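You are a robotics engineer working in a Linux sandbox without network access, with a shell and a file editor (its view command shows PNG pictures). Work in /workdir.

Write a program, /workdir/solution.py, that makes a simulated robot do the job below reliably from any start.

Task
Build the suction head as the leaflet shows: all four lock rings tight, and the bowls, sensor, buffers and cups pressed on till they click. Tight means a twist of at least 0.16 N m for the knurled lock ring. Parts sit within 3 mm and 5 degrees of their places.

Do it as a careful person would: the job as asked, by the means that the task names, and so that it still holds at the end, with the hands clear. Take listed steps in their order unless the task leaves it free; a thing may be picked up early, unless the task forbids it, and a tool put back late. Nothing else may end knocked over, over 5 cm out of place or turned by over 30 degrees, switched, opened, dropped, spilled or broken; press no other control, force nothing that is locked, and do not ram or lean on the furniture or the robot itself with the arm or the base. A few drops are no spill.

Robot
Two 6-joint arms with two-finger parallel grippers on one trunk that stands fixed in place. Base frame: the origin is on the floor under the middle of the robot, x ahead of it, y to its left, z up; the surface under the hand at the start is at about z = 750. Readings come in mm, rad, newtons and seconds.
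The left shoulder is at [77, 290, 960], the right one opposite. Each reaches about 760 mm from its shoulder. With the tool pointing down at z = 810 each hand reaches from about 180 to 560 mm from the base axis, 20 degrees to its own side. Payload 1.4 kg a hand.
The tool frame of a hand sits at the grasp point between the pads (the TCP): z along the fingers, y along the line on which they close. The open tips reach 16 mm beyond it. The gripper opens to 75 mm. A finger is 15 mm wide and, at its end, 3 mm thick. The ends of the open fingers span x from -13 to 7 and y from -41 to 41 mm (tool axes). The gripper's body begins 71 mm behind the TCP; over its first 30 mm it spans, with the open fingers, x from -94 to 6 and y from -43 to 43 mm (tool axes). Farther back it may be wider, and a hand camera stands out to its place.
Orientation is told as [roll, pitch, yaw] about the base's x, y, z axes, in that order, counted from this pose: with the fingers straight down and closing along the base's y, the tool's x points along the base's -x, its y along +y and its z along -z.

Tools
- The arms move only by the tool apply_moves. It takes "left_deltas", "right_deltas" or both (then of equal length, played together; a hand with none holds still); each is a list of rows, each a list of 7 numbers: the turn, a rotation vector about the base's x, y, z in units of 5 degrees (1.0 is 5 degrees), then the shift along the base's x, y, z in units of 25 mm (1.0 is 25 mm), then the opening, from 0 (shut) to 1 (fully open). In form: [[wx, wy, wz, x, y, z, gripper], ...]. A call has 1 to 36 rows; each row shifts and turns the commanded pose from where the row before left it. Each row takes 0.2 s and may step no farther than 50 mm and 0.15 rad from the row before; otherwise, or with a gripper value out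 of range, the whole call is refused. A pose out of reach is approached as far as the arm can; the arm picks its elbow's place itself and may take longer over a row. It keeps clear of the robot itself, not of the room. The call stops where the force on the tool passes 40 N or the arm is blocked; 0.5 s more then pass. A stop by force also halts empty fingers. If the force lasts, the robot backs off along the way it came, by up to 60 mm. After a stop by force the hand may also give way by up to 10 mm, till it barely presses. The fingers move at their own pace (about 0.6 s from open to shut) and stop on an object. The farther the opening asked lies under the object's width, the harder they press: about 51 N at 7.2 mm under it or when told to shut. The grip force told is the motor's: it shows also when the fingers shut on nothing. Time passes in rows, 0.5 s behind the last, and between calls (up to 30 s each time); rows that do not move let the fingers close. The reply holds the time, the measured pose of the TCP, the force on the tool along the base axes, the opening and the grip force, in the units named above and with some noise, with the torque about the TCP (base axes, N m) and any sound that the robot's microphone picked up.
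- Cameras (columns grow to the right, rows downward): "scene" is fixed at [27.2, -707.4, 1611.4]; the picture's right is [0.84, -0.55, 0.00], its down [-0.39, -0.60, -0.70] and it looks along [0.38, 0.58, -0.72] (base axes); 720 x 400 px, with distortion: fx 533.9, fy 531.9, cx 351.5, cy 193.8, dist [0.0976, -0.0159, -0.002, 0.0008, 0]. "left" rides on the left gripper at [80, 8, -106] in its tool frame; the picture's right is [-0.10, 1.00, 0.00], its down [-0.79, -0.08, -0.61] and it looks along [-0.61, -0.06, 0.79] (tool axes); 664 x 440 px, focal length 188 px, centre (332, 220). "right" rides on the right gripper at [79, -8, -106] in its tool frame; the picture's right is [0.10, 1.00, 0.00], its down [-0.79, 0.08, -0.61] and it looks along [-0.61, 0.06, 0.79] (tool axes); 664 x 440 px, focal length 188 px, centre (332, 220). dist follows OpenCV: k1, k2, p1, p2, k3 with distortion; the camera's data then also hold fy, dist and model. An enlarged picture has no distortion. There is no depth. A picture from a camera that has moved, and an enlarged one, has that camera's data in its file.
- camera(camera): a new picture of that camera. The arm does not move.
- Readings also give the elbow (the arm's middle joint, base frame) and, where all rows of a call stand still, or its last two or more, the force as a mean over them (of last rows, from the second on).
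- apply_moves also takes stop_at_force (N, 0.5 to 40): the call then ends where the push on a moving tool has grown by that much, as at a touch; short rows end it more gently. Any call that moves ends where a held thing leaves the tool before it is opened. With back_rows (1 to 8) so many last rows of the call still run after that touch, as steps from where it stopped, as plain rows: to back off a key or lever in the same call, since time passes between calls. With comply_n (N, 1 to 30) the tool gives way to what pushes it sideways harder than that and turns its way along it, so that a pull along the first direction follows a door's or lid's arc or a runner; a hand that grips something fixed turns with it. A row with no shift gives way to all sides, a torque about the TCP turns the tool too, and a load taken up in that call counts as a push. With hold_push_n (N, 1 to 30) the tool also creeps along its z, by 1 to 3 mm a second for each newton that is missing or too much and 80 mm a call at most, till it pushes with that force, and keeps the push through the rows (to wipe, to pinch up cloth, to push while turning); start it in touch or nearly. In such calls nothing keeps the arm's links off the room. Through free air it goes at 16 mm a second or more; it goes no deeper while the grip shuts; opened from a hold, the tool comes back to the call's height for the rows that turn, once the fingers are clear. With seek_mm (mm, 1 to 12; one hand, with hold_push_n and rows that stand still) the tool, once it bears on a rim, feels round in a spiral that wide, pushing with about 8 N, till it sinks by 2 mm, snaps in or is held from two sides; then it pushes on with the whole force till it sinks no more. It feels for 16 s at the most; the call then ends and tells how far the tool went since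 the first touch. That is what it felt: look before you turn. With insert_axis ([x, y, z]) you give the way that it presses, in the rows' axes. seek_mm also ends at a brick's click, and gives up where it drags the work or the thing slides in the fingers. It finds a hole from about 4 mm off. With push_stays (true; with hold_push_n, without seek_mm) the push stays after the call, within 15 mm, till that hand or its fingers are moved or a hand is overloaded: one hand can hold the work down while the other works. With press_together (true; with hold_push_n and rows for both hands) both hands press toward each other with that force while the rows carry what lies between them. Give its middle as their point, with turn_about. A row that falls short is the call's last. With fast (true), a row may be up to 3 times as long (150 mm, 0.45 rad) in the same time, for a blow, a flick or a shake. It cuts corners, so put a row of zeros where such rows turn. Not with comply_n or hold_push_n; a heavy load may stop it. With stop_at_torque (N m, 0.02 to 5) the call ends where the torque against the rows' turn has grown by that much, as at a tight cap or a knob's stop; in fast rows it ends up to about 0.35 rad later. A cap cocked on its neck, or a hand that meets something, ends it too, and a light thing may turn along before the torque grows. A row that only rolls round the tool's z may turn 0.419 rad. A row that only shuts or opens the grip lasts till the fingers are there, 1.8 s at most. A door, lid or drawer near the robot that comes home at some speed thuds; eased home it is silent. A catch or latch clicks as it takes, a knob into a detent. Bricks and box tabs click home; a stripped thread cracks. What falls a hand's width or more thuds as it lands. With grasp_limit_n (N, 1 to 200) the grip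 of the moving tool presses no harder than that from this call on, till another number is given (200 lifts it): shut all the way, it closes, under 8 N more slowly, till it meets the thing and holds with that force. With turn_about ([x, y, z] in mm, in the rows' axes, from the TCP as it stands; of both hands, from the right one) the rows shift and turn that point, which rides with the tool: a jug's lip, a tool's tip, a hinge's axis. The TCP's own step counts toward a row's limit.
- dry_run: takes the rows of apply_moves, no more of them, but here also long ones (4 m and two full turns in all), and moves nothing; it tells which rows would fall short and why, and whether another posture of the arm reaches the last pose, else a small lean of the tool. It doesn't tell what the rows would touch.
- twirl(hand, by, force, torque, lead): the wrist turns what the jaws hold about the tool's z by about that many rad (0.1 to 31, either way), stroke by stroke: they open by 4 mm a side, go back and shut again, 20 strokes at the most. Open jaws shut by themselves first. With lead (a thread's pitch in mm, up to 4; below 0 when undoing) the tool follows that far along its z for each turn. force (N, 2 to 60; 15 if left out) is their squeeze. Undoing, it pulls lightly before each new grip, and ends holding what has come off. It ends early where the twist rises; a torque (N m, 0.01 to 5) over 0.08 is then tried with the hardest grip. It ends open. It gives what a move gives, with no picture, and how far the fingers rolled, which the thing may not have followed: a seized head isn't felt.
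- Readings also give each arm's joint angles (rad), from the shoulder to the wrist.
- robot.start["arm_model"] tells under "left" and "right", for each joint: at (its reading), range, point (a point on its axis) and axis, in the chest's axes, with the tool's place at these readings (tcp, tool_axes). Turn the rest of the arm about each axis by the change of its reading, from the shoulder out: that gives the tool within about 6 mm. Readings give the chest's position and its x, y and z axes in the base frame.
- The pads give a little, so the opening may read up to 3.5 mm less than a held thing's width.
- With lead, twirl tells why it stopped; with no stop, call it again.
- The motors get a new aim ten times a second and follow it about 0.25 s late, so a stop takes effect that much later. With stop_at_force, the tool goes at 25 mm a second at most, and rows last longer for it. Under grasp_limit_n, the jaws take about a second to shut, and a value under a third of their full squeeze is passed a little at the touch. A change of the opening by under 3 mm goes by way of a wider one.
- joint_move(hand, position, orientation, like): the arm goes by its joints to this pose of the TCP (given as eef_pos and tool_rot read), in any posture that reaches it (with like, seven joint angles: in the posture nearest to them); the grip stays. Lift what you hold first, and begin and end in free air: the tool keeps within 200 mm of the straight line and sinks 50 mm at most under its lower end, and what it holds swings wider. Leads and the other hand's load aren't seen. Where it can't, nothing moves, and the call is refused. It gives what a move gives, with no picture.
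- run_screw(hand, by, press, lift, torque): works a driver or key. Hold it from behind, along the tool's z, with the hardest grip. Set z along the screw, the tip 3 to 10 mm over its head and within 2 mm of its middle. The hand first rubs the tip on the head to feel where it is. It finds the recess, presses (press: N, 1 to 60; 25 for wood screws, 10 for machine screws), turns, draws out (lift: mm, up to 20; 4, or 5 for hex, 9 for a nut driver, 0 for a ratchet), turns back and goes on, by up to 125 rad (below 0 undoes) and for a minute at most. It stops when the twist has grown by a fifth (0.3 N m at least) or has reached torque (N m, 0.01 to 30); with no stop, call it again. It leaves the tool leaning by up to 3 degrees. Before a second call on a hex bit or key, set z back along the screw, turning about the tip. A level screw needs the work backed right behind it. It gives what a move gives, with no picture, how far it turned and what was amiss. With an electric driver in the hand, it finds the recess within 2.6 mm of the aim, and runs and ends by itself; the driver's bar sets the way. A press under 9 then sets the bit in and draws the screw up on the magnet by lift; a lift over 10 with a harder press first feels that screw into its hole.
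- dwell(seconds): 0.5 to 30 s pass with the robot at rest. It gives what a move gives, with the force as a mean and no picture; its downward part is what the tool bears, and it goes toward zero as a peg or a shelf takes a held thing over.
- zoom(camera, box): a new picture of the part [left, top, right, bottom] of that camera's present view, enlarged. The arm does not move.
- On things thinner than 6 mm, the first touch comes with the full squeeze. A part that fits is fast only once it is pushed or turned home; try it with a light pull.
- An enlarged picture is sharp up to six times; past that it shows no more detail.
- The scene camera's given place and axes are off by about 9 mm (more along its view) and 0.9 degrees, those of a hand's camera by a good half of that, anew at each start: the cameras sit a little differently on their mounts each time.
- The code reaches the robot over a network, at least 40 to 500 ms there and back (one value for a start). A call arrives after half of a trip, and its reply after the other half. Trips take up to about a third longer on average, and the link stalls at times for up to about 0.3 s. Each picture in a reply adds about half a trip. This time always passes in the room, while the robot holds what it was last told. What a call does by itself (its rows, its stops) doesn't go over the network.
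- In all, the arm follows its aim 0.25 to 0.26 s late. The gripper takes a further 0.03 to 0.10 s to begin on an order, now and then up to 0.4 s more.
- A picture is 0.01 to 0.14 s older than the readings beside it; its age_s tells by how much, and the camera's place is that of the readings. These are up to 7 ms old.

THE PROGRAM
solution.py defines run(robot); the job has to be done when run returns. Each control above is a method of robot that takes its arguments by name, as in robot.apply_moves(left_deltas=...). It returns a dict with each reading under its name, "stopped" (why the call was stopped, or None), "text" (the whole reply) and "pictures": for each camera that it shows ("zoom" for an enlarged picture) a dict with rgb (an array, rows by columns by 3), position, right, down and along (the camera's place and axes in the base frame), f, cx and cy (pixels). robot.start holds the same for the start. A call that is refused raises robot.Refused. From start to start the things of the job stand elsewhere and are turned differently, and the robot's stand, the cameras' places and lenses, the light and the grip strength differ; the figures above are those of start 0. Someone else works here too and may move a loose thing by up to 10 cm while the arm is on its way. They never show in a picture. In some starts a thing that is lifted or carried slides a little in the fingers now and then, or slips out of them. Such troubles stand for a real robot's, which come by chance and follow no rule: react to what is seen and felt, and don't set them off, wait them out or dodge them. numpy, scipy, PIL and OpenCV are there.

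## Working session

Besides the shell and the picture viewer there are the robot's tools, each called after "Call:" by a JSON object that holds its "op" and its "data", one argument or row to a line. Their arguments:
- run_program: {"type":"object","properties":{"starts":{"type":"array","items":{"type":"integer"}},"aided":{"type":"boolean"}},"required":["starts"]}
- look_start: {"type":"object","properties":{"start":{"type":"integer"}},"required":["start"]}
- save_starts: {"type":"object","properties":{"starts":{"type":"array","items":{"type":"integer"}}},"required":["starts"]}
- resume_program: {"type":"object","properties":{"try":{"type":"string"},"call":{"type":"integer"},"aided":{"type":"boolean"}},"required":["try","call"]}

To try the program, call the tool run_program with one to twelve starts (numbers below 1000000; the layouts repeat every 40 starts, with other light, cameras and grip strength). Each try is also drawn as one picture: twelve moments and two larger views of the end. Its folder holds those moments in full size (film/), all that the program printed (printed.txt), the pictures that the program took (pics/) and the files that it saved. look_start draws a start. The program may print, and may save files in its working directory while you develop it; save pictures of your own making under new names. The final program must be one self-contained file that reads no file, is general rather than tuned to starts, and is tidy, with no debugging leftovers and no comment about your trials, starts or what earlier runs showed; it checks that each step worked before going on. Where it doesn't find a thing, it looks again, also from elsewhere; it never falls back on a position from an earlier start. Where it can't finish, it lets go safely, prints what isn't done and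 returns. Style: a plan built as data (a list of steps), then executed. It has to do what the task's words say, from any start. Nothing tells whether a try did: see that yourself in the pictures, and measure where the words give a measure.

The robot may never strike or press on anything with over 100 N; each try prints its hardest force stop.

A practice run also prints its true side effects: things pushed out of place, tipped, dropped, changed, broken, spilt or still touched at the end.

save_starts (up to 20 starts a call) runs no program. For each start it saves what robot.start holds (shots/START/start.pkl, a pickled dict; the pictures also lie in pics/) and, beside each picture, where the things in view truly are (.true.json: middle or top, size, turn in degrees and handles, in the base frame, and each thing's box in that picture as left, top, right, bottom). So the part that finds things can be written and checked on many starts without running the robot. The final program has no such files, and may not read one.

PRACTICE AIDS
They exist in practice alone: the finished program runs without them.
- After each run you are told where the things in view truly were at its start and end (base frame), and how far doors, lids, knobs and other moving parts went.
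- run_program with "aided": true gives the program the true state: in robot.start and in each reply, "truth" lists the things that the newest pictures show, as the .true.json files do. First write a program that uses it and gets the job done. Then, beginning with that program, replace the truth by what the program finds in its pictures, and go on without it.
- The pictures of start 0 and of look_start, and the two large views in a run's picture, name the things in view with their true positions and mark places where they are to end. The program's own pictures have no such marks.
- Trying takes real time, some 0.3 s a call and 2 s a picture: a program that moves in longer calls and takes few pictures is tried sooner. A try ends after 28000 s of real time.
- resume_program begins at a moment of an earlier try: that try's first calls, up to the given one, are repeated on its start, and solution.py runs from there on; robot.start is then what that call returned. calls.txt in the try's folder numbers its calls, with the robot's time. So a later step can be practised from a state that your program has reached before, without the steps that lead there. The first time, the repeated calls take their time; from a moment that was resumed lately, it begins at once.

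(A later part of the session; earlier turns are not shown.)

```bash
cd /workdir; cat src/i_hands.py src/j_plan.py
```

```text
# ---------------------------------------------------------------- handling

def moved_with(tool, before, after):
    """A tool pose that keeps its place on a part whose foot and axis have changed."""
    across = np.cross(before[:3, 2], after[:3, 2])
    rotation = turn(unit(across) * angle_between(before[:3, 2], after[:3, 2]))
    return pose_of(rotation @ tool[:3, :3], after[:3, 3] + rotation @ (tool[:3, 3] - before[:3, 3]))


def hover_over(bench, part, goal):
    """Plan a loose part's next carry toward the goal, and go over it with the hand that is to take it."""
    for _ in range(3):
        if not part.plain:
            bench.inspect(part)
        move = plan_move(bench, part, goal)
        arm, part.pose = move.arm, move.start.pose
        print('pick', part.kind, part.middle, part.axis, arm.hand, 'tilt %.0f cost %.1f' % (np.degrees(np.arctan2(-move.hold[0, 2], -move.hold[2, 2])), move.cost), 'direct' if move.end is goal else move.end.pose[:3, 2:].T.ravel())  # DEV
        arm.opening, arm.intent = move.start.opening, move.tool
        over = shifted(move.tool, 40 * arm.way_up(move.tool))
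        bench.travel(arm, arm.raised(arm.calibration.joints(over), max(over[2, 3] + 5, 85)))
        bench.look(arm)
        if bench.confirm(arm, part, 45):
            return move
    raise Trouble(f"the {part.kind} is not seen at one place", part.middle)


def pick(bench, part, move):
    """Get the fingers around a part, grip it and lift it."""
    arm, way = move.arm, move.arm.way_up(move.tool)
    for attempt in range(3):
        tool = moved_with(move.tool, move.start.pose, part.pose)
        above = part.hull[:, 2].max() + 4 - carry(tool, finger_corners(arm.opening, 1))[:, 2].min()
        if not attempt:
            arm.follow([arm.calibration.joints(shifted(tool, (above + 14) * way))])
        arm.land(shifted(tool, above * way), 10 * way, PADS[0], 1.3, 3)
        arm.descend(tool[2, 3], way)
        if not bench.confirm(arm, part, 36):
            raise Trouble(f"the {part.kind} is not between the fingers")
        miss = carry(inverse(arm.pose), carry(moved_with(move.tool, move.start.pose, part.pose), PADS[0])) - PADS[0]
        print('  at part', miss)  # DEV
        if (np.abs(miss) < np.array([3.0, 2.3, 3.0]) + 0.7 * attempt).all():
            break
        arm.slide((above + 10) * way)
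    else:
        raise Trouble(f"the fingers do not get around the {part.kind}", part.middle)
    hold = inverse(arm.pose) @ part.pose
    arm.grip(0)
    arm.held, arm.hold = part, pose_of(frame_along(unit(hold[:3, 2] * [1, 0, 1])), hold[:3, 3] * [1, 0, 1])
    arm.grasp, part.plain = arm.hold, False
    if not arm.holding:
        arm.held = None
        bench.forget(part)
        raise Trouble(f"the fingers did not shut on the {part.kind}", part.middle)
    arm.follow(way_out(bench, arm, way))
    arm.rise(PLATE_Z + STEM_HEIGHT + 6 if ground_height(part.middle) == PLATE_Z else 60)
    check_hold(arm, bench.look(arm, carry(arm.pose @ arm.hold, part.shape.hull), 14))


def way_out(bench, arm, way):
    """Postures that lift a gripped part.  From near the table's edge they
    also bring it over the mat, as soon as the things around it allow."""
    inward = TABLE_FRONT + 120 - arm.load[0]
    for straight in (18, 36, 54, 72) if inward > 40 else ():
        shifts = np.r_[np.arange(6, straight + 1, 6)[:, None] * way,
                       np.linspace(straight * way, 72 * Z + inward * X, 8)[1:]]
        path = arm.calibration.rough_joints(shifted(arm.calibration.rough_tool(arm.reading), shifts))
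        if (arm.ease(path).min() > min(arm.ease(arm.reading), 0) - 0.03
                and arm.clearance(path[-7:], bench.solids(arm.held)).min() > 8):
            print('  slant', straight, round(inward))  # DEV
            return path
    if inward > 40: print('  slant none')  # DEV
    return arm.line(35 * way, 6.0)


def check_hold(arm, view):
    """Measure anew how the held part sits in the fingers."""
    part, shape = arm.held, arm.held.shape
    if not arm.holding:
        raise Trouble(f"the {part.kind} has slipped from the fingers")
    tool = view.pose @ inverse(arm.calibration.mount)
    view.uncover(0 * view.bare)
    arm.hide_hand(view, 0)
    expected = tool @ arm.grasp
    frame = np.kron(np.eye(2), frame_toward(expected[:3, 2], tool[:3, 1]))
    frame[:3, 3:] = np.cross(frame[:3, :3].T, expected[:3, 3] - carry(tool, PADS[0])).T
    leans, lean = ((-9, -6, -3, 0, 3, 6, 9), 0.03) if part.kind == "cup" else ((0,), 0.012)
    slid = shape.slipped(view, expected, tool, leans)
    if slid is not None:
        expected = shape.fit([view], slid, frame @ np.diag([0.4, 3, 3, 0.02, lean, 0.005]) ** 2 @ frame.T,
                             depth={"spring": 8.0, "ring": 3.0}.get(part.kind, 1.0))
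    part.pose = shape.fit([view], expected, frame @ np.diag([0.4, 0.5, 1.5, 0.015, lean, 0.012]) ** 2 @ frame.T)
    print('  hold', round(part.score([view]), 2), 'w %.1f' % arm.width, np.linalg.inv(frame) @ np.r_[part.pose[:3, 3] - expected[:3, 3], np.cross(expected[:3, 2], part.axis)] * [1, 1, 1, 57, 57, 57])  # DEV
    dev_part([view], shape, part.pose, 'hold')  # DEV
    arm.grasp, arm.hold = inverse(tool) @ expected, inverse(tool) @ part.pose


def carry_over(bench, arm, pose, rise, height):
    """Carry the held part to this height over a pose.  Gives that pose, turned as suits the arm."""
    part, poses = arm.held, spun(pose, 48)
    costs = posture_costs(arm, poses @ inverse(arm.hold), rise, GRIPS[part.kind][0] + 8, bench.solids(part), 1.0)
    if costs.min() == np.inf:
        raise Trouble(f"the {part.kind} cannot be brought to its place as it is held")
    pose = poses[np.argmin(costs)]
    arm.intent = pose @ inverse(arm.hold)
    bench.travel(arm, arm.calibration.joints(shifted(pose, height * Z) @ inverse(arm.hold)))
    bench.look(arm)
    return pose


def poise(bench, arm, pose, within):
    """Hold the part at a pose in free air, as exactly as that across the way down."""
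    for attempt in range(4):
        held = carry(arm.pose @ arm.hold, arm.held.shape.hull)
        check_hold(arm, bench.look(arm, np.r_[held, [pose[:3, 3], [*pose[:2, 3], PLATE_Z]]], 22))
        miss = arm.load - pose[:3, 3]
        print('  over', miss, (arm.pose @ arm.hold)[:2, 2] * 57)  # DEV
        if attempt and np.hypot(*miss[:2]) < within * (0.7 + 0.3 * attempt):
            return
        arm.land(moved_with(arm.pose, arm.pose @ arm.hold, pose), 9 * Z, arm.hold[:3, 3], 0.8 * within)


def lower(arm, foot):
    """Lower the held part in short stages till its foot is at a point, or it is held up or pushed aside."""
    while arm.load[2] > foot[2] + 1.5:
        before, stage = arm.load[2], min(arm.load[2] - foot[2], 14)
        arm.slide(-stage * Z)
        print('  lower', arm.load - PLATE_Z * Z, arm.reply[arm.hand + '_force'], arm.snapped)  # DEV
        if before - arm.load[2] < 0.55 * stage or np.hypot(*(arm.load - foot)[:2]) > 4.5:
            return


def let_go(arm):
    """Open the fingers a little and lift them clear of the part."""
    arm.relax()
    part, arm.held = arm.held, None
    part.pose = arm.pose @ arm.hold
    arm.grip(arm.width + 10)
    tips = carry(arm.pose, finger_corners(arm.width, 1))[:, 2].min()
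    arm.slide((part.hull[:, 2].max() + 5 - tips) * Z, 8.0)
    return part


def lay_down(bench, arm, pose):
    """Leave the held part on the mat."""
    pose = carry_over(bench, arm, pose, 40, 30)
    poise(bench, arm, shifted(pose, 8 * Z), 4.0)
    lower(arm, pose[:3, 3] - 2 * Z)
    let_go(arm)
    arm.rise(60)


def put_aside(bench, arm):
    """Leave the held part on a free spot of the mat, standing if it is held so that it can."""
    part, shape = arm.held, arm.held.shape
    axes = np.r_[[Z], shape.lying_axes(8), [-Z]]
    spots = free_spots(bench, part, arm.load)
    for axis in axes:
        for spot in spots:
            pose = shape.placed(shape.resting(spot[None, None], axis[None])[0, 0], axis)
            tools = spun(pose, 48) @ inverse(arm.hold)
            if posture_costs(arm, tools, 40, arm.width + 10, bench.solids(part), 0.7).min() < np.inf:
                return lay_down(bench, arm, pose)
    raise Trouble(f"no spot to put the {part.kind} down")


def sweep_around(bench, ring):
    """The arm and the tool poses that make the longest clockwise stroke around a ring on its stem."""
    options = []
    for arm in bench.arms:
        for tilt in range(0, 51, 10):
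            tools = spun(ring.pose, 48) @ inverse(hold_at(tilt, 10))
            able = np.tile(posture_costs(arm, shifted(tools, -10 * Z), 40, 36, bench.solids(ring)) < 4.5, 2)
            for first in np.flatnonzero(able[:48] & ~able[47:95]):
                count = np.argmin(able[first:])
                worth = min(count, 28) - tilt / 5 + 2 * (arm is bench.working)
                options += [(worth, arm, tools[(first + np.arange(count)) % 48])] if count > 6 else []
    if not options:
        raise Trouble("no hand can turn a ring")
    return max(options, key=lambda option: option[0])[1:]


def grip_ring(arm, tools):
    """Shut the fingers on a ring.  Gives the postures that turn it along the tool poses."""
    arm.grip(0)
    if abs(arm.width - GRIPS["ring"][0] + 1.5) > 3:
        raise Trouble("the fingers did not shut on the ring")
    return [arm.calibration.joints(tool) for tool in shifted(tools, -2 * Z)]


def stroke(arm, tools, brisk):
    """Grip a ring, turn it along the tool poses, let it go and turn back.
    Gives how far the hand turned and whether the twist stopped it."""
    path = grip_ring(arm, tools)
    stopped = arm.follow(path[:0:-3 if brisk else -1][::-1], stop_at_torque=SNUG, fast=brisk)
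    reached = np.argmax(np.einsum("nij,ij->n", tools[:, :3, :3], arm.pose[:3, :3]))
    print('  stroke', brisk, reached * 7.5, 'w', arm.width, carry(arm.pose, PADS[0]) - carry(tools[reached], PADS[0]), arm.reply[arm.hand + '_force'], arm.reply[arm.hand + '_ft_torque'], arm.reply['t'], 'STOP' if stopped else '')  # DEV
    arm.grip(36)
    arm.follow([arm.calibration.joints(tool) for tool in [*tools[:max(reached, 1):3][::-1], tools[0]]], fast=True)
    return reached * 2 * np.pi / 48, bool(stopped)


def cinch(arm, tools):
    """Twist a ring on in small steps, and let go while it bears the twist.  Gives that twist."""
    path = grip_ring(arm, tools[:6])
    for joints in np.linspace(path[0], path[-1], 20)[1:]:
        arm.follow([joints] * 3)
        twist = arm.reply[arm.hand + "_ft_torque"][2] - WRIST_FRICTION
        print('  cinch %.2f' % twist, arm.reply[arm.hand + '_force'])  # DEV
        if twist > TIGHT:
            break
    arm.grip(36)
    arm.reset_command()
    arm.follow([arm.calibration.joints(tools[0])])
    return twist
# ---------------------------------------------------------------- the job

@dataclass(eq=False)
class Step:
    """What to do with a kind of part at a site.  The heights are those of the part's foot over the plate:
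    where it is clear of all that stands there, where it meets the lip that guides it, and where it ends.
    The action checks its own work: it gives what it has measured, or raises Trouble."""
    action: object
    kind: str
    site: tuple = ()
    clear: float = 0
    lip: float = 0
    seat: float = 0

    def __str__(self):
        return f"{self.action.__name__.replace('_', ' ')} the {self.kind}" + (f" at {self.site}" if self.site else "")

    def foot(self, height):
        return np.array([*self.site, PLATE_Z + height])


def look_over(bench, step):
    """See where the leaflet and the parts are."""
    bench.survey()
    if not bench.parts:
        raise Trouble(f"no part is to be seen on the {step.kind}")
    return f"{len(bench.parts)} parts seen"


def choose_part(bench, step):
    """The loose part that suits a step best, and the stop at its site.
    Searches ever farther and more eagerly if none is known, or only such as keep failing."""
    begun = bench.part_at(step.kind, step.site)
    if not begun and all(part.failures > 2 for part in bench.loose(step.kind)):
        for part in bench.loose(step.kind):
            bench.forget(part)
    for swing, margin in ((40, 0), (-40, 60), (0, 140)):
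        if not bench.loose(step.kind):
            bench.eager = margin > 100
            bench.survey(swing, margin)
    parts = bench.loose(step.kind)
    if not parts:
        bench.refuted.clear()
        raise Trouble(f"no loose {step.kind} is to be seen", weight=5)
    goal = Stop(bench, parts[0], pose_of(place=step.foot(step.seat)), step.clear - step.seat + 16, 4)

    def cost(part):
        direct = best_move(bench, part.kind, [Stop(bench, part, part.pose, picking=True)], goal).cost
        distance = np.linalg.norm(part.middle - goal.pose[:3, 3])
        return min(direct, 20) + 3 * (not part.plain) + 30 * part.failures + distance / 200

    return begun or min(parts, key=cost), goal


def fetch(bench, step):
    """Take up a part so that it can go to its site.  Gives the arm that holds it."""
    part, goal = choose_part(bench, step)
    part.failures += 1
    for _ in range(4):
        move = hover_over(bench, part, goal)
        pick(bench, part, move)
        if move.end is goal:
            return move.arm
        lay_down(bench, move.arm, move.end.pose)
    raise Trouble(f"the {part.kind} does not come to stand as needed")


def enter(bench, arm, step, depth):
    """Lower the held part into its place, at least to this height.  Where it does not go in,
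    it is tried nearer to the camera and farther, for that is the way in which a picture tells least."""
    pose = carry_over(bench, arm, pose_of(place=step.foot(step.seat)), step.clear - step.seat + 16,
                      step.clear - step.seat + 16)
    sight = unit((arm.pose @ arm.calibration.mount)[:3, 2] * [1, 1, 0])
    for offset in (0, 0, 1.8, -1.8, 3.6, -3.6):
        poise(bench, arm, pose_of(pose[:3, :3], step.foot(step.clear + 3) + offset * sight), 0.9)
        arm.snapped = False
        lower(arm, step.foot(step.seat - 1))
        if arm.load[2] < PLATE_Z + depth and np.hypot(*(arm.load[:2] - step.site)) < 4.5:
            return
        print('  NOT IN', offset)  # DEV
        arm.slide((PLATE_Z + step.clear + 10 - arm.load[2]) * Z)
    raise Trouble(f"the {step.kind} does not go into its place")


def leave(arm, step):
    """Let the part go at its site, and lift the fingers over it."""
    part = arm.held
    part.fitted = True
    let_go(arm)
    part.pose = pose_of(place=step.foot(step.seat))
    arm.slide((PLATE_Z + max(step.clear + 8, step.seat + part.shape.length + 14)
               - carry(arm.pose, finger_corners(arm.width, 1))[:, 2].min()) * Z, 12.0)


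def seen_height(bench, step, part, within):
    """How high a part is seen at its site, or None.  Unless that is at its seat, it is looked at from other sides."""
    heights = [bench.height_of(bench.working, part, step.lip)]
    for swing in (40, -40):
        if heights[-1] is None or heights[-1] > step.seat + within:
            arm = bench.aim(part.middle, (160, 220, 300), leans=(45, 35, 55), swings=swing * np.array([1, 1.6, 0.4]))
            if arm:
                bench.look(arm)
                heights.append(bench.height_of(arm, part, step.lip))
    return next((height for height in heights[::-1] if height is not None), None)


def check_seat(bench, step):
    """See that a part sits at its site; if it does not, it counts as loose again."""
    part = bench.part_at(step.kind, step.site)
    height = seen_height(bench, step, part, 2.5)
    if height is None:
        bench.parts.remove(part)
        raise Trouble(f"the {part.kind} is not at its place", part.middle)
    if height > step.seat + 3:
        part.pose, part.fitted, part.plain = pose_of(place=step.foot(height)), False, True
        raise Trouble(f"the {part.kind} does not sit in its place")
    return f"seen {abs(height - step.seat):.1f} mm from its seat"


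def is_set(bench, step):
    part = bench.part_at(step.kind, step.site)
    return part is not None and part.fitted


def slip_on(bench, step):
    """Set a part over its post."""
    if not is_set(bench, step):
        arm = fetch(bench, step)
        enter(bench, arm, step, max(step.seat + 5, step.lip - 24))
        leave(arm, step)
    return check_seat(bench, step)


def press_on(bench, step):
    """Set a part in its place and press it till it clicks."""
    if not is_set(bench, step):
        arm = fetch(bench, step)
        enter(bench, arm, step, step.lip - 3)
        for force in (10, 17, 24):
            if not arm.snapped:
                upright = pose_of(place=[*step.site, arm.load[2]])
                arm.push(moved_with(arm.pose, arm.pose @ arm.hold, upright),
                         max(arm.load[2] - PLATE_Z - step.seat, 0), force)
        if not arm.snapped:
            raise Trouble(f"the {step.kind} does not click")
        leave(arm, step)
    return "clicked, " + check_seat(bench, step)


def tighten(bench, step):
    """Screw a ring down in strokes, till it bears the twist that makes it tight."""
    ring = bench.part_at(step.kind, step.site)
    arm, tools = sweep_around(bench, ring)
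    print('sweep', arm.hand, len(tools) * 7.5, np.degrees(np.arccos(min(1, -tools[0, 2, 2]))))  # DEV
    arm.opening, top = 36, ring.pose[2, 3]
    bench.travel(arm, arm.raised(arm.calibration.joints(tools[0]), tools[0, 2, 3] + 35))
    bench.look(arm)
    arm.land(shifted(tools[0], 16 * Z), 9 * Z, PADS[0], 1.2)
    arm.descend(tools[0][2, 3])
    for _ in range(int(9 * 48 / (len(tools) - 1))):
        left, sunk = ring.pose[2, 3] - PLATE_Z - step.seat, shifted(tools, (ring.pose[2, 3] - top) * Z)
        turned, stopped = stroke(arm, sunk, left > PITCH * (0.6 + len(tools) / 48))
        ring.pose = shifted(ring.pose, -min(PITCH * turned / (2 * np.pi), left) * Z)
        twist = cinch(arm, sunk) if stopped else 0
        if twist > TIGHT:
            break
    arm.slide(24 * Z)
    ring.pose = pose_of(place=step.foot(step.seat))
    height = seen_height(bench, step, ring, 1.5)
    if height is not None and height > step.seat + 1.5:
        ring.pose = pose_of(place=step.foot(height))
        raise Trouble("the ring is not screwed down")
    if twist <= TIGHT:
        raise Trouble("the ring is not tight")
    return f"bears a twist of {twist:.2f} N m"


PLAN = [
    Step(look_over, "bench"),
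    *(Step(slip_on, "spring", stem, 56, 56, 0) for stem in STEMS),
    *(step for stem in STEMS for step in (Step(slip_on, "ring", stem, 56, 56, 34),
                                          Step(tighten, "ring", stem, 56, 34, 26.5))),
    *(Step(slip_on, "filter", seat, 20, 20, 7) for seat in SEATS),
    *(Step(press_on, "bowl", seat, 31, 7, 0) for seat in SEATS),
    Step(press_on, "sensor", SENSOR_HOLE, 0, 0, -14),
    *(Step(press_on, "buffer", hole, 0, 0, -14) for hole in BUFFER_HOLES),
    *(Step(press_on, "cup", stem, 56, 56, 43) for stem in STEMS),
]


def free_hand(bench):
    """Get the working hand empty and clear of everything.  Gives where a part fell from it, if one did."""
    arm, fell = bench.working, None
    arm.grip(arm.opening)
    arm.relax()
    if arm.held and not arm.holding:
        bench.parts.remove(arm.held)
        fell, arm.held = arm.load, None
    if not arm.held and arm.opening < 1:
        arm.grip(arm.width + 10)
    arm.slide(30 * arm.way_up(arm.pose))
    arm.rise(PLATE_Z + STEM_HEIGHT + 8)
    if arm.held:
        put_aside(bench, arm)
    return fell


def carry_out(robot, bench, step):
    """Do a step, and after a mishap sort things out and do it anew.  Tells if it is done."""
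    trouble, tries = None, 16
    while tries > 0:
        try:
            if trouble:
                fell = free_hand(bench)
                place = getattr(trouble, "place", None) if fell is None else fell
                if place is not None:
                    bench.look_around(place)
            finding = step.action(bench, step)
            print(f"done: {step}: {finding}")
            bench.eager = False
            for arm in bench.arms:
                arm.intent, arm.spoilt = None, []
            return True
        except (Trouble, ValueError, robot.Refused) as mishap:
            print(f"{step}: {mishap}")
            if isinstance(mishap, ValueError): traceback.print_exc(file=sys.stdout)  # DEV
            print('TROUBLE', REC.n)  # DEV
            trouble, arm, tries = mishap, bench.working, tries - getattr(mishap, "weight", 1)
            arm.intent, arm.spoilt = None, arm.spoilt + [arm.intent] * (arm.intent is not None)
            DEV['troubles'] = DEV.get('troubles', 0) + 1  # DEV
            if DEV['troubles'] > LIMIT: return False  # DEV
    return False


def finish(robot, bench):
    """Let go of whatever is held, and take both hands away."""
    for tidy in (free_hand, lambda bench: bench.park(bench.working)):
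        for _ in range(2):
            try:
                tidy(bench)
                break
            except (Trouble, ValueError, robot.Refused) as mishap:
                print(f"clearing the hands: {mishap}")


def run(robot):
    bench, todo = Bench(robot), list(PLAN)
    while todo and carry_out(robot, bench, todo[0]):
        todo.pop(0)
    finish(robot, bench)
    for step in todo:
        print(f"not done: {step}")
```

```bash
cd /workdir; cat src/c_xshape.py src/e_search.py; cat dev/full.py dev/build.py dev/ed.py
```

```text
# ---------------------------------------------------------------- the parts' shapes

class Shape:
    """A body of revolution, in a frame that has its origin in the middle of its foot.

    The profile runs in (radius, height) from the foot up the outside; creases are those of its
    circles that show as edges; lying is its tilt when it has fallen over; its colour begins at bare.
    """

    CELL = 0.1
    MARKS = 48

    def __init__(self, colour, profile, creases, lying=90, bare=-1):
        self.colour, self.lying, self.bare = colour, lying * DEG, bare
        self.profile = np.array([(0, 0), *profile, (0, profile[-1][1])], float)
        self.creases = np.array(creases, float)
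        self.radius, self.length = self.profile.max(0)
        self.middle = self.length / 2 * Z
        self.section = np.zeros((int(self.length / self.CELL) + 12, int(self.radius / self.CELL) + 12), np.uint8)
        cv2.fillPoly(self.section, [np.round(self.profile / self.CELL + [0, 5]).astype(np.int32)], 1)
        self.section = cv2.erode(self.section, np.ones((5, 5), np.uint8))
        corners = cv2.convexHull(self.profile.astype(np.float32))[:, 0]
        self.hull = np.concatenate([arc_points((0, 0, z), r, 16, np.pi / 16)[0] for r, z in corners if r])
        self.sketches = {}

    def placed(self, centres, axes):
        """The poses that have these middles and axes."""
        return pose_of(frame_along(axes), centres - axes * self.length / 2)

    def hides(self, points, eye):
        """Whether the body stands between each point and the eye, all in its own frame."""
        steps = np.arange(0.7, self.length + self.radius, 1.0)[:, None]
        march = points[:, None] + unit(eye - points)[:, None] * steps
        rows = np.clip(march[..., 2] / self.CELL + 5.5, 0, self.section.shape[0] - 1)
        columns = np.clip(np.hypot(march[..., 0], march[..., 1]) / self.CELL, 0, self.section.shape[1] - 1)
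        return self.section[rows.astype(int), columns.astype(int)].any(1)

    def outline(self, eye, spacing):
        """Points and tangents of the edges that show from an eye in the body's own frame."""
        pieces = [arc_points((0, 0, z), r, int(2 * np.pi * r / spacing) + 4) for r, z in self.creases]
        away, facing = np.hypot(eye[0], eye[1]), np.arctan2(eye[1], eye[0])
        for (r0, z0), (r1, z1) in zip(self.profile, self.profile[1:]):
            if z1 - z0 < 2:
                continue
            cosine = (r0 + (r1 - r0) / (z1 - z0) * (eye[2] - z0)) / max(away, 1e-6)
            if abs(cosine) < 0.95:
                for out in level(facing + np.array([-1, 1]) * np.arccos(cosine)):
                    count = int((z1 - z0) / spacing) + 1
                    pieces.append(line_points(r0 * out + z0 * Z, r1 * out + z1 * Z, count, 0.5 / count))
        points, tangents = joined(pieces)
        shown = ~self.hides(points, eye)
        return points[shown], tangents[shown]

    def sketch(self, slant, distance):
        """Marks on the outline for an eye on the body's x side, measured from its middle: their
        points and tangents, and the way out of the silhouette for those that lie on it."""
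        key = (round(slant / (3 * DEG)), round(np.log(distance) * 3))
        if key not in self.sketches:
            eye = self.middle + np.exp(key[1] / 3) * (turn(key[0] * 3 * DEG * Y) @ Z)
            points, tangents = self.outline(eye, 1.0)
            rays = unit(points - eye)
            normals = unit(np.cross(tangents, rays))
            misses = [~self.hides(points + side * normals + self.length * rays * 0.7, eye)
                      & ~self.hides(points + side * normals, eye) for side in (1.5, -1.5)]
            outward = normals * ((1.0 * misses[0] - misses[1]) * (points[:, 2] > self.bare))[:, None]
            kept = np.arange(len(points)) if self.colour != "red" else np.flatnonzero(outward.any(1))
            kept = kept[np.linspace(0, len(kept) - 1, self.MARKS).astype(int)]
            self.sketches[key] = np.array([points[kept] - self.middle, tangents[kept], outward[kept]])
        return self.sketches[key]

    def score(self, views, centres, axes):
        """How well the views bear out guesses: several middles (axes, middles, 3) for each axis."""
        total = weights = whole = 0
        anchors = centres.mean(1)
        for view in views:
            maps = view.maps(anchors.mean(0))
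            sight = view.eye - anchors
            slants, distances = angle_between(unit(sight), axes), np.linalg.norm(sight, axis=1)
            sketches = np.array([self.sketch(*seen) for seen in zip(slants, distances)])
            points, tangents, outward = np.swapaxes(sketches, 0, 1) @ np.swapaxes(frame_toward(axes, sight), 1, 2)
            points = points + anchors[:, None]
            pixels = view.project(points)
            along = view.project(points + 0.1 * tangents) - pixels
            across = np.round(np.arctan2(along[..., 0], -along[..., 1]) * 8 / np.pi).astype(np.int32) % 8
            out = (view.project(points + 2.2 * outward) - pixels).astype(np.float32)[:, None]
            moves = (view.project(centres) - view.project(anchors)[:, None]).astype(np.float32)
            marks = pixels.astype(np.float32)[:, None] + moves[:, :, None]
            cells = maps.cells(marks)
            clear = ~(crosses_box(points, view.eye, PLATE) | crosses_box(points, view.eye, BAR))
            shown = maps.open.ravel()[cells] & clear[:, None]
            rim = shown & outward.any(-1)[:, None]
            colour = maps.colour(self.colour).ravel()
            edges = (maps.near.ravel()[cells * 8 + across[:, None]] * shown).sum(-1) / 255
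            inside, outside = ((colour[maps.cells(marks + side * out)] * rim).sum(-1) / (rim.sum(-1) + 0.5)
                               for side in (-1, 1))
            count = shown.sum(-1)
            if self.colour in ("pale", "cool"):
                fit = edges * (0.5 + 0.5 * inside)
            else:
                share = 0.6 if self.colour == "red" else 0.3
                fit = (1 - share) * edges * (0.15 + 0.85 * inside) + share * count * (inside - outside)
            sharpness = min(view.scale_at(anchors.mean(0)), 3.0)
            total, weights = total + sharpness * fit, weights + sharpness * count
            whole += sharpness * self.MARKS / 2
        return total / np.maximum(weights + 8, max(whole, 45))

    def lying_axes(self, count):
        return np.cos(self.lying) * Z + np.sin(self.lying) * level(np.arange(count) * 2 * np.pi / count)

    def resting_score(self, views, centres, axes):
        """The guesses set on the ground, and their scores, less a handicap where they need something to lean on."""
        centres = self.resting(centres, axes)
        off = np.abs(angle_between(axes, Z)[:, None] - [0, self.lying, np.pi]).min(1)
        return centres, self.score(views, centres, axes) - 0.08 * ramp(off, 0.1, 0.4)[:, None]

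    def search(self, views, pose, spread, rests=False, rounds=5):
        """Improve a rough pose by trying guesses around it; spread is in mm and rad.
        With rests, the guesses lie on the ground.  Gives the best pose and its score."""
        generator = np.random.default_rng(0)
        centre, axis = carry(pose, self.middle), pose[:3, 2]
        for narrow in 0.62 ** np.arange(rounds):
            tips = generator.standard_normal((24 if spread[1] else 1, 3)) * spread[1] * narrow
            shifts = generator.standard_normal((len(tips), 100 if spread[1] else 400, 3)) * spread[0] * narrow
            tips[0] = shifts[0, 0] = 0
            axes, centres = unit(axis + tips), centre + shifts
            centres, scores = self.resting_score(views, centres, axes) if rests else (
                centres, self.score(views, centres, axes))
            best = np.unravel_index(np.argmax(scores), scores.shape)
            centre, axis = centres[best], axes[best[0]]
        return self.placed(centre, axis), scores[best]

    def slipped(self, view, pose, tool, leans):
        """The pose to which the body has slid or swung between the pads, or leant toward one of
        them by one of these degrees, if the view clearly shows one."""
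        tips = np.array([(swing, lean) for swing in range(-30, 31, 3) for lean in leans], float)
        turns = turn(tips * DEG @ [tool[:3, 1], unit(np.cross(tool[:3, 1], pose[:3, 2]))])
        pad, slides = carry(tool, 10 * Z), np.arange(-12, 12.1, 0.5)
        across = unit(np.cross(tool[:3, 1], pad - view.eye))
        axes = turns @ pose[:3, 2]
        centres = (pad + turns @ (carry(pose, self.middle) - pad))[:, None] + slides[:, None] * across
        unlikely = (np.minimum(0.04 * np.hypot(tips[:, :1], tips[:, 1:]), 0.27)
                    + 0.1 * (np.abs(slides) > 1.5) + 0.004 * np.abs(slides))
        scores = self.score([view], centres, axes) - unlikely
        best = np.unravel_index(np.argmax(scores), scores.shape)
        print('  slipped %.2f' % (scores + unlikely)[best], tips[best[0]], slides[best[1]], 'SLID' * int(unlikely[best] > 0.1))  # DEV
        return self.placed(centres[best], axes[best[0]]) if unlikely[best] > 0.1 else None

    def resting(self, centres, axes):
        """These middles (axes, middles, 3), at the height where the body touches the ground."""
        hull = (self.hull - self.middle) @ np.swapaxes(frame_toward(axes, Z + 1e-3 * X), 1, 2)
        lifts = ground_height(centres[:, :, None, :2] + hull[:, None, :, :2]) - hull[:, None, :, 2]
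        return np.concatenate([centres[..., :2], lifts.max(-1)[..., None]], -1)

    def fit(self, views, pose, spread, expected=None, depth=5.0):
        """Fit a pose to the edges in the views; spread is the covariance of the expected pose.

        Each view may be off a little across its sight and by depth along it, for a body's
        size tells its distance poorly.
        """
        expected = pose if expected is None else expected
        sights = [unit(pose[:3, 3] - view.eye) for view in views]
        doubts = [0.12 * np.eye(3) + depth ** 2 * np.outer(way, way) for way in sights]
        prior = np.linalg.inv(block_diag(spread, *doubts))
        images, slack = [self.picture_of(view, pose) for view in views], np.zeros((len(views), 3))
        for reach in (1.4, 0.8, 0.5):
            rows = []
            for view, image, shift, own in zip(views, images, slack, np.eye(len(views))):
                seen = shifted(pose, shift)
                points, tangents = self.outline(carry(inverse(seen), view.eye), 1.2)
                points, tangents = carry(seen, points), tangents @ seen[:3, :3].T
                pixel = 1 / view.scale_at(seen[:3, 3])
                offsets, strength, pull = view.edges(points, tangents, max(reach / pixel, 2), image)
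                rows.append((np.c_[pull, np.cross(points - seen[:3, 3], pull), np.kron(own, pull)] * pixel,
                             offsets * pixel, ramp(strength, 0.4, 2.0)))
            slopes, offsets, trust = joined(rows)
            scale = max(0.15, reach / 4)
            step = robust_solve(slopes, offsets, trust / (2 * scale) ** 2, scale, prior,
                                np.r_[step_between(pose, expected), -slack.ravel()])[0]
            pose, slack = nudged(pose, step[:6]), slack + step[6:].reshape(-1, 3)
        return pose

    def picture_of(self, view, pose):
        """The image whose edges are the body's: for a spring, its red with the gaps closed."""
        if self.colour != "red":
            return view.image
        size = 2 * int(2.5 * view.scale_at(pose[:3, 3])) + 1
        brush = cv2.getStructuringElement(cv2.MORPH_ELLIPSE, (size, size))
        closed = cv2.morphologyEx((100 * colour_map(view.image, "red")).astype(np.uint8), cv2.MORPH_CLOSE, brush)
        return cv2.GaussianBlur(closed.astype(np.float32), (0, 0), 1.0)


SHAPES = {
    "spring": Shape("red", [(6, 0), (7.15, 1.2), (7.15, 24.8), (6, 26)], [(7.0, 1.2), (7.1, 24.8)]),
    "ring": Shape("cool", [(8, 0), (8, 3.5), (12.9, 3.5), (12.9, 15)],
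                  [(8, 0), (12.7, 3.5), (12.7, 15), (4.3, 15), (4.3, 0)]),
    "filter": Shape("pale", [(9.4, 0), (10, 0.6), (10, 23.4), (9.4, 24)],
                    [(10, 0.6), (10, 23.4), (4.4, 23), (4.4, 1), (9.4, 24), (9.4, 0)]),
    "bowl": Shape("cool", [(16.5, 0), (16.5, 35), (14.5, 37)], [(16.5, 0), (16.5, 6), (16.3, 35.5)]),
    "sensor": Shape("orange", [(4.9, 0), (5.9, 1), (5.9, 14), (9, 14), (9, 59), (8, 60)],
                    [(5.6, 0.4), (9, 14), (9, 20), (8.8, 59.4)], bare=21),
    "buffer": Shape("yellow", [(3.2, 0), (4, 0.8), (4, 14), (9, 14), (9, 47), (7.4, 54.3), (4, 56)],
                    [(3.7, 0.3), (9, 14), (7.4, 54.3)], bare=13.9),
    "cup": Shape("dark", [(10, 0), (10, 14.5), (15.5, 18.5), (11, 22), (16.5, 26), (11.5, 29.5), (20, 35), (20, 36)],
                 [(10, 0), (15.5, 18.5), (16.5, 26), (20, 35.6)], 75),
}
# ---------------------------------------------------------------- finding things

@dataclass(eq=False)
class Part:
    kind: str
    pose: np.ndarray
    plain: bool = False  # its pose is known well enough to grip it
    fitted: bool = False  # it is in its place on the plate
    failures: int = 0

    @property
    def shape(self):
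        return SHAPES[self.kind]

    @property
    def middle(self):
        return carry(self.pose, self.shape.middle)

    @property
    def axis(self):
        return self.pose[:3, 2]

    @property
    def hull(self):
        return carry(self.pose, self.shape.hull)

    @property
    def solid(self):
        return Solid.rod(self.pose[:3, 3], self.axis, self.shape.radius, self.shape.length)

    def hide_in(self, views):
        for view in views:
            view.hide(self.hull, int(0.8 * view.scale_at(self.middle)) + 1)

    def score(self, views):
        return self.shape.score(views, self.middle[None, None], self.axis[None])[0, 0]

    def overlaps(self, other):
        return other.solid.distance(self.middle[None])[0] < 0.6 * self.shape.radius


def views_of(views, point, most=4):
    """The views that show a point best."""
    probes = point + np.array([(x, y, 0) for x in (-14, 0, 14) for y in (-14, 0, 14)])
    worth = [view.shows(view.project(probes)).mean() * min(view.scale_at(point), 3) for view in views]
    return [views[index] for index in np.argsort(worth)[::-1][:most] if worth[index] > 0.15]


def busy_patches(views, low, high, leaflet):
    """The middles of the patches of ground where the views show edges that nothing explains,
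    the busiest first, and how busy they are."""
    x, y = np.meshgrid(*(np.arange(a + PATCH / 2, b, PATCH) for a, b in zip(low, high)))
    points = np.c_[x.ravel(), y.ravel(), np.zeros(x.size)]
    points[:, 2] = ground_height(points) + 10
    points = points[leaflet.distance(points) > 6]
    total, count = np.zeros(len(points)), np.zeros(len(points))
    for view in views:
        ahead = view.on_level(view.size / 2, 0)
        maps = view.maps(ahead)
        scale = view.scale_at(ahead) / maps.shrink
        ridges = (np.maximum(maps.ridges - 0.3, 0) + 0.3 * maps.colour("red")) * maps.open
        marks, tangents = fixture_outline(view.eye)
        lines = view.project(marks[:, None] + tangents[:, None] * [[-6], [6]]) / maps.shrink
        cv2.polylines(ridges, list(lines[(lines > -1e3).all((1, 2))].astype(np.int32)), False, 0, 4)
        sheet = view.project(leaflet.corners[:4]) / maps.shrink
        if (sheet > -1e3).all():
            cv2.fillConvexPoly(ridges, cv2.convexHull(sheet.astype(np.int32)), 0)
        cells = maps.cells(view.project(points))
        ridges, shown = (cv2.GaussianBlur(image, (0, 0), 9 * scale).ravel()[cells] * view.within(view.project(points))
                         for image in (ridges, maps.open.astype(np.float32)))
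        total += np.sqrt(ridges * scale * shown)
        count += shown
    busy = total / (count + 0.4)
    order = np.argsort(-busy)
    return points[order], busy[order]


def best_guess(views, shape, patch, axes, steps):
    """The best of a grid of resting poses in a patch, and its score."""
    grid = (np.arange(steps) + 0.5) * PATCH / steps - PATCH / 2
    centres = patch + np.array([(x, y, 0) for x in grid for y in grid])
    centres, scores = shape.resting_score(views, np.tile(centres, (len(axes), 1, 1)), axes)
    best = np.unravel_index(np.argmax(scores), scores.shape)
    return shape.placed(centres[best], axes[best[0]]), scores[best]


def all_axes(count):
    """Directions spread evenly over the sphere."""
    heights = 1 - (2 * np.arange(count) + 1) / count
    return level(2.39996 * np.arange(count)) * np.sqrt(1 - heights ** 2)[:, None] + heights[:, None] * Z


def find_parts(views, wanted, known, refuted, leaflet, area, eager):
    """Find up to so many parts of each kind in an area, besides the known ones and those refuted
    twice: first those that stand, then, where edges are left over, those that lean or lie.
    Grey parts that lie are easily mistaken, so only an eager search takes faint ones."""
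    wanted, found = dict(wanted), []
    for part in known:
        part.hide_in(views)
    for steps, tilt, hidden in ((10, 0, post_solids()), (8, 12 * DEG, [Solid.box(LABEL)])):
        for view in views:
            for solid in hidden:
                view.hide(solid.corners, 1)
        kinds = [kind for kind in wanted if wanted[kind]]
        most = 200 // max(len(kinds), 2) if tilt else 200
        patches, busy = busy_patches(views, *area, leaflet) if kinds else ([], np.zeros(0))
        patches = [(patch, views_of(views, patch)) for patch in patches[:min(most, (busy > 0.06).sum())]]
        guesses = []
        print('  patches', len(patches), [(*p[:2].astype(int).tolist(), round(float(b), 2)) for (p, _), b in zip(patches, busy)] if tilt else '')  # DEV
        for kind in kinds:
            shape = SHAPES[kind]
            axes = np.r_[all_axes(100), shape.lying_axes(30)] if tilt else Z[None]
            rough = [(*best_guess(seen, shape, patch, axes, steps), seen) for patch, seen in patches if seen]
            for pose, score, seen in sorted(rough, key=lambda guess: -guess[1])[:3 * wanted[kind] + 2]:
                if score > 0.2:
                    pose, score = shape.search(seen, pose, (2.0, tilt), True, 4)
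                    grey = shape.colour in ("pale", "cool") and not eager
                    doubt = max(0.15 * (len(seen) < 2), (0.03 + 0.1 * grey) * (tilt > 0))
                    guesses.append((score - doubt, doubt, Part(kind, pose), seen))
        for score, doubt, part, seen in sorted(guesses, key=lambda guess: -guess[0]):
            print('  guess', part.kind, part.middle, part.pose[:3, 2], round(score, 2), len(seen)) if score > 0.3 and tilt else 0  # DEV
            doubt += 0.12 * (sum(other.kind == part.kind for other in known + found) >= COUNTS[part.kind])
            if (wanted[part.kind] and not any(part.overlaps(other) for other in known + found)
                    and sum(part.kind == other.kind and part.overlaps(other) for other in refuted) < 2
                    and leaflet.distance(part.hull).min() > -10 and part.score(seen) > SURE + doubt):
                wanted[part.kind] -= 1
                part.plain = score > 0.68 and not tilt and on_open_mat(part.middle)
                found.append(part)
                part.hide_in(views)
    return found


def leaflet_solid(views=()):
    """The leaflet and its stand, fitted to the views; without views, all the room it may take."""
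    lean, half, height = turn(28 * DEG * Y), 208, 300
    if not views:
        return Solid.box([[0, -260, 0], [200, 330, height + 10]], pose_of(lean, [105, 0, TABLE_Z]))
    corners = np.array([(0, -half, 0), (0, half, 0), (0, half, height), (0, -half, height)]) @ lean.T
    points, tangents = joined([line_points(a, b, 20) for a, b in zip(corners, np.roll(corners, -1, 0))])
    generator, best = np.random.default_rng(0), np.array([145, 35, 0.0])
    for number, narrow in enumerate((1, 0.15, 0.09, 0.05, 0.03)):
        tries = best + generator.standard_normal((300 if number else 3000, 3)) * [35, 50, 0.12] * narrow
        poses = pose_of(turn(tries[:, 2:] * Z), tries * [1, 1, 0] + TABLE_Z * Z)
        scores = sum(view.edge_score(carry(poses, points), tangents, 2 if number < 3 else 1) for view in views)
        best, pose = tries[np.argmax(scores)], poses[np.argmax(scores)]
    return Solid.box([[-8, -half - 12, 0], [150, half + 12, height + 10]], pose @ pose_of(lean))



RESUME = None
SKIP = ()
LIMIT = 12
def main(robot):
    if RESUME:
        bench, first = restore(*RESUME)
        for arm in bench.arms: arm.take(robot.start) if arm.hand + '_eef_pos' in robot.start else 0
    else:
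        bench, first = Bench(robot), 0
    end = 'done'
    for k in range(first, len(PLAN)):
        if k in SKIP: continue
        checkpoint((bench, k), str(k)); print('STEP', k, PLAN[k], 't', bench.working.reply['t'])
        if not carry_out(robot, bench, PLAN[k]):
            end = 'FAILED at %d %s' % (k, PLAN[k]); break
    finish(robot, bench)
    import resource
    return end + ', troubles %d, not in %d, slid %d, MB %d' % (*(open('dev.txt').read().count(w) for w in ('TROUBLE', 'NOT IN', 'SLID')), resource.getrusage(0).ru_maxrss / 1000)
"""build.py [tail.py]: join the sources into solution.py; with a tail, a development run"""
import sys,glob,re
src=''.join(open(f).read() for f in sorted(glob.glob('/workdir/src/[a-z]_*.py')))
open('/workdir/dev/lib.py','w').write(src+'\ndef dev_view(*a): pass\ndef dev_part(*a): pass\n')
if len(sys.argv)>1:
    out=src+open('/workdir/dev/devlog.py').read()+open(sys.argv[1]).read()
else:
    out=''.join(l for l in src.splitlines(True) if not l.rstrip().endswith('# DEV')).rstrip()+'\n'
open('/workdir/solution.py','w').write(out)
def sub(path, *pairs):
    path='/workdir/'+path; s=open(path).read()
    for a,b in zip(pairs[::2],pairs[1::2]):
        assert s.count(a)==1,(path,a,s.count(a))
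        s=s.replace(a,b)
    open(path,'w').write(s)
def cut(path, start, end, new=''):
    path='/workdir/'+path; s=open(path).read(); assert s.count(start)==1,(start,s.count(start))
    i=s.index(start); j=s.index(end,i) if end else len(s)
    open(path,'w').write(s[:i]+new+s[j:])
```

```bash
cd /workdir; cat runs/030_start33/printed.txt | head -80; head -5 runs/030_start33/calls.txt; grep -n -i "stop" runs/030_start33/calls.txt | head -30; ls runs | awk -F_ '{print $1}' | sort | uniq -c | tr '\n' ' '; cat dev/devlog.py; cat dev/rec.py
```

```text
done: look over the bench: 19 parts seen
done: slip on the spring at (38.0, 95.0): seen 0.0 mm from its seat
done: slip on the spring at (38.0, -95.0): seen 0.2 mm from its seat
done: slip on the spring at (-38.0, 95.0): seen 1.4 mm from its seat
done: slip on the spring at (-38.0, -95.0): seen 1.0 mm from its seat
done: slip on the ring at (38.0, 95.0): seen 0.2 mm from its seat
done: tighten the ring at (38.0, 95.0): bears a twist of 0.44 N m
slip on the ring at (38.0, -95.0): the arm was stopped in row 1 (right hand): the held thing left the tool; the commanded pose is now the measured one
done: slip on the ring at (38.0, -95.0): seen 0.2 mm from its seat
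done: tighten the ring at (38.0, -95.0): bears a twist of 0.61 N m
done: slip on the ring at (-38.0, 95.0): seen 0.1 mm from its seat
done: tighten the ring at (-38.0, 95.0): bears a twist of 0.49 N m
done: slip on the ring at (-38.0, -95.0): seen 0.0 mm from its seat
done: tighten the ring at (-38.0, -95.0): bears a twist of 0.52 N m
done: slip on the filter at (30.0, 31.0): seen 0.0 mm from its seat
done: slip on the filter at (30.0, -31.0): seen 0.3 mm from its seat
done: press on the bowl at (30.0, 31.0): clicked, seen 0.3 mm from its seat
press on the bowl at (30.0, -31.0): the bowl is gone from its place
press on the bowl at (30.0, -31.0): the arm was stopped in row 4 (right hand): the force on the tool passed its limit at 40 N (the readings are from after the stop); the commanded pose is now the measured one
press on the bowl at (30.0, -31.0): the arm was stopped in row 1 (right hand): the force on the tool passed its limit at 40 N (the readings are from after the stop); the commanded pose is now the measured one
press on the bowl at (30.0, -31.0): the arm was stopped in row 4 (right hand): the force on the tool passed its limit at 40 N (the readings are from after the stop); the commanded pose is now the measured one
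press on the bowl at (30.0, -31.0): the arm was stopped in row 2 (right hand): the force on the tool passed its limit at 40 N (the readings are from after the stop); the commanded pose is now the measured one
press on the bowl at (30.0, -31.0): the arm was stopped in row 3 (right hand): the force on the tool passed its limit at 40 N (the readings are from after the stop); the commanded pose is now the measured one
press on the bowl at (30.0, -31.0): the arm was stopped in row 2 (right hand): the force on the tool passed its limit at 40 N (the readings are from after the stop); the commanded pose is now the measured one
press on the bowl at (30.0, -31.0): the arm was stopped in row 3 (right hand): the force on the tool passed its limit at 40 N (the readings are from after the stop); the commanded pose is now the measured one
press on the bowl at (30.0, -31.0): the arm was stopped in row 2 (right hand): the force on the tool passed its limit at 40 N (the readings are from after the stop); the commanded pose is now the measured one
press on the bowl at (30.0, -31.0): the arm was stopped in row 2 (right hand): the force on the tool passed its limit at 40 N (the readings are from after the stop); the commanded pose is now the measured one
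press on the bowl at (30.0, -31.0): the fingers do not get around the bowl
press on the bowl at (30.0, -31.0): the fingers do not get around the bowl
press on the bowl at (30.0, -31.0): the fingers do not get around the bowl
press on the bowl at (30.0, -31.0): the fingers do not get around the bowl
done: press on the bowl at (30.0, -31.0): clicked, seen 0.4 mm from its seat
done: press on the sensor at (-34.0, 0.0): clicked, seen 0.5 mm from its seat
done: press on the buffer at (-34.0, 46.0): clicked, seen 0.6 mm from its seat
press on the buffer at (-34.0, -46.0): the fingers do not get around the buffer
press on the buffer at (-34.0, -46.0): the fingers do not get around the buffer
press on the buffer at (-34.0, -46.0): the fingers do not get around the buffer
press on the buffer at (-34.0, -46.0): the arm was stopped in row 3 (right hand): the force on the tool passed its limit at 40 N (the readings are from after the stop); the commanded pose is now the measured one
press on the buffer at (-34.0, -46.0): the arm was stopped in row 1 (right hand): the force on the tool passed its limit at 40 N (the readings are from after the stop); the commanded pose is now the measured one
press on the buffer at (-34.0, -46.0): the fingers do not get around the buffer
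press on the buffer at (-34.0, -46.0): the buffer is not between the fingers
press on the buffer at (-34.0, -46.0): the buffer is not between the fingers
press on the buffer at (-34.0, -46.0): the buffer is not between the fingers
press on the buffer at (-34.0, -46.0): no loose buffer is to be seen
press on the buffer at (-34.0, -46.0): the buffer is not between the fingers
press on the buffer at (-34.0, -46.0): the buffer is not between the fingers
not done: press on the buffer at (-34.0, -46.0)
not done: press on the cup at (38.0, 95.0)
not done: press on the cup at (38.0, -95.0)
not done: press on the cup at (-38.0, 95.0)
not done: press on the cup at (-38.0, -95.0)
1 0.4 s zoom
2 0.7 s camera
3 1.1 s zoom
4 1.4 s camera
5 5.7 s apply_moves
      1 002       1 003       1 004       1 005       4 006       2 007       3 008       1 009       3 010       2 011       1 012       1 013       2 014       2 015       4 016       1 017       4 018       3 019       6 020       9 021      11 022      12 023      12 024      12 025       5 026      12 027       3 028      10 029      10 030       1 031 
import pickle, sys, time, traceback
class Recorder:
    """logs every call to calls.pkl (a stream of pickles; pictures as png)"""
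    def __init__(s, robot):
        s.r, s.start, s.Refused, s.n = robot, robot.start, robot.Refused, 0
        s.file = open('calls.pkl', 'wb'); s.put('start', {}, robot.start)
    def put(s, name, args, reply):
        reply = dict(reply)
        reply['pictures'] = {c: dict(p, rgb=cv2.imencode('.png', p['rgb'], [cv2.IMWRITE_PNG_COMPRESSION, 1])[1]) for c, p in reply.get('pictures', {}).items()}
        pickle.dump((name, args, reply), s.file); s.file.flush()
    def __getattr__(s, name):
        def call(**args):
            reply = getattr(s.r, name)(**args); s.n += 1; s.put(name, args, reply); return reply
        return call
np.set_printoptions(precision=2, suppress=True, linewidth=200)
def run(robot):
    global REC
    out = sys.stdout; sys.stdout = open('dev.txt', 'w', buffering=1); t = time.time(); REC = Recorder(robot); end = None
    try: end = main(REC)
    except Exception:
        traceback.print_exc(file=sys.stdout); end = traceback.format_exc()[-300:]
    sys.stdout = out
    print('wall %.0f cpu %.0f' % (time.time() - t, time.process_time()), end or '')

import os
DEV = dict(views=[], k=0)
def dev_view(arm, view):
    view.n = REC.n
    DEV['views'].append(dict(n=REC.n, tag='wide' if view.f < 200 else 'zoom', hand=arm.hand, pose=view.pose, located=view.located, tool=arm.pose, mount=arm.calibration.mount, width=arm.width, reading=arm.reading, sides=arm.sides))
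    pickle.dump(DEV['views'], open('views.pkl', 'wb'))
    if hasattr(view, 'share') and (not view.located or view.share < 0.6 or view.chi > 30): print('    view', REC.n, view.located, 'f %.0f share %.2f chi %.0f' % (view.f, view.share, view.chi), view.step * [1, 1, 1, 57, 57, 57])
def dev_part(views, shape, pose, tag):
    os.makedirs('fits', exist_ok=True); kind = [k for k in SHAPES if SHAPES[k] is shape][0]
    for v in views:
        im = np.clip(255 * (v.rgb / 255.) ** 0.7 * (1 - 0.25 * (v.hidden[..., None] > 0)), 0, 255).astype(np.uint8)
        p = np.r_[carry(pose, shape.outline(carry(inverse(pose), v.eye), 1.5)[0])]
        for pts, col in ((p, (0, 255, 0)), (fixture_outline(v.eye)[0], (255, 0, 255))):
            for u in v.project(pts):
                if abs(u).max() < 2000: cv2.circle(im, tuple(np.round(u * 8).astype(int).tolist()), 8, col, -1, cv2.LINE_AA, 3)
        cv2.putText(im, '%d %s' % (v.n, tag), (5, 18), 0, 0.6, (255, 255, 0), 2)
        cv2.imwrite('fits/%04d_%s_%s.jpg' % (v.n, tag, kind), im[..., ::-1], [cv2.IMWRITE_JPEG_QUALITY, 85])
    pickle.dump((tag, kind, [v.n for v in views], pose), open('fits.pkl', 'ab'))
class _P(pickle.Pickler):
    def persistent_id(s, o): return 'robot' if isinstance(o, Recorder) else None
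class _U(pickle.Unpickler):
    def persistent_load(s, i): return REC
    def find_class(s, m, n): return globals()[n] if n in ('Bench', 'Arm', 'Chain', 'Calibration', 'Part', 'Solid', 'Stop') else super().find_class(m, n)
def checkpoint(state, name):
    import copyreg, types
    mod = sys.modules.setdefault(Bench.__module__, types.ModuleType(Bench.__module__))
    for k, v in list(globals().items()):
        if isinstance(v, type): setattr(mod, k, v)
    _P(open('ck_%s.pkl' % name, 'wb')).dump((REC.n, state)); print('CHECKPOINT', name, REC.n)
def restore(run, name):
    REC.n, state = _U(open('/workdir/runs/%s/ck_%s.pkl' % (run, name), 'rb')).load(); return state
def say(tag, r, hand):
    import re
    extra = [l for l in r['text'].splitlines() if not re.match(r'(t|\w+ joints allow[^:]*|left_\w[\w ]*|right_\w[\w ]*|chest \w+):', l)]
    print('  ', tag, REC.n, 't %.1f' % r['t'], 'F', np.array(r[hand + '_force']), 'M', np.array(r[hand + '_ft_torque']), 'w', r[hand + '_gripper_width'], r['stopped'] or '', ' | '.join(extra))
"""reading recorded runs"""
from lib import *
import pickle
from x import tile
np.set_printoptions(precision=2,suppress=True,linewidth=200)
def calls(d):
    f=open(f'/workdir/runs/{d}/calls.pkl','rb');out=[]
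    while True:
        try: out.append(pickle.load(f))
        except (EOFError,pickle.UnpicklingError): return out
def shot(reply,cam=None):
    p=dict(reply['pictures'][cam] if cam else list(reply['pictures'].values())[0]);p['rgb']=cv2.imdecode(p['rgb'],cv2.IMREAD_UNCHANGED);return p
def fitlog(d):
    f=open(f'/workdir/runs/{d}/fits.pkl','rb');out=[]
    while True:
        try: out.append(pickle.load(f))
        except EOFError: return out
def views(d,tag=None,only=None):
    C=calls(d);out=[]
    import os
    base=restore(d,'1')[0].arms[0].calibration.base if os.path.exists(f'/workdir/runs/{d}/ck_1.pkl') else None
    for r in pickle.load(open(f'/workdir/runs/{d}/views.pkl','rb')):
        if only is not None and r['n'] not in only: continue
        if tag and not any(t in r['tag'] for t in ([tag] if isinstance(tag,str) else tag)): continue
        v=View(shot(C[r['n']][2]),r['pose']);v.__dict__.update({k:x for k,x in r.items() if k!='pose'});v.truth=C[r['n']][2].get('truth')
        for side in (-1,1): v.hide(finger_corners(v.width,side),3,v.mount)
        v.hide(HAND_CORNERS,3,v.mount)
        if base is not None: v.hide_box(ROBOT_DECK+[[-4],[4]],base)
        v.bare=v.hidden.copy()
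        out.append(v)
    return out
def dots(im,uv,col=(0,255,0),k=1,r=1.0):
    for u in uv:
        if abs(u).max()<2000: cv2.circle(im,tuple(np.round((u*k+(k-1)/2)*8).astype(int).tolist()),int(8*r),col,-1,cv2.LINE_AA,3)
    return im
def overlay(w,k=2):
    return dots(cv2.resize(w.rgb,None,fx=k,fy=k,interpolation=cv2.INTER_CUBIC),w.project(fixture_outline(w.eye,True)[0]),k=k)
class _U(pickle.Unpickler):
    def persistent_load(s, i): return None
    def find_class(s, m, n):
        import lib
        return getattr(lib,n) if 'run_path' in m else super().find_class(m, n)
def restore(run,name): return _U(open(f'/workdir/runs/{run}/ck_{name}.pkl','rb')).load()[1]
```

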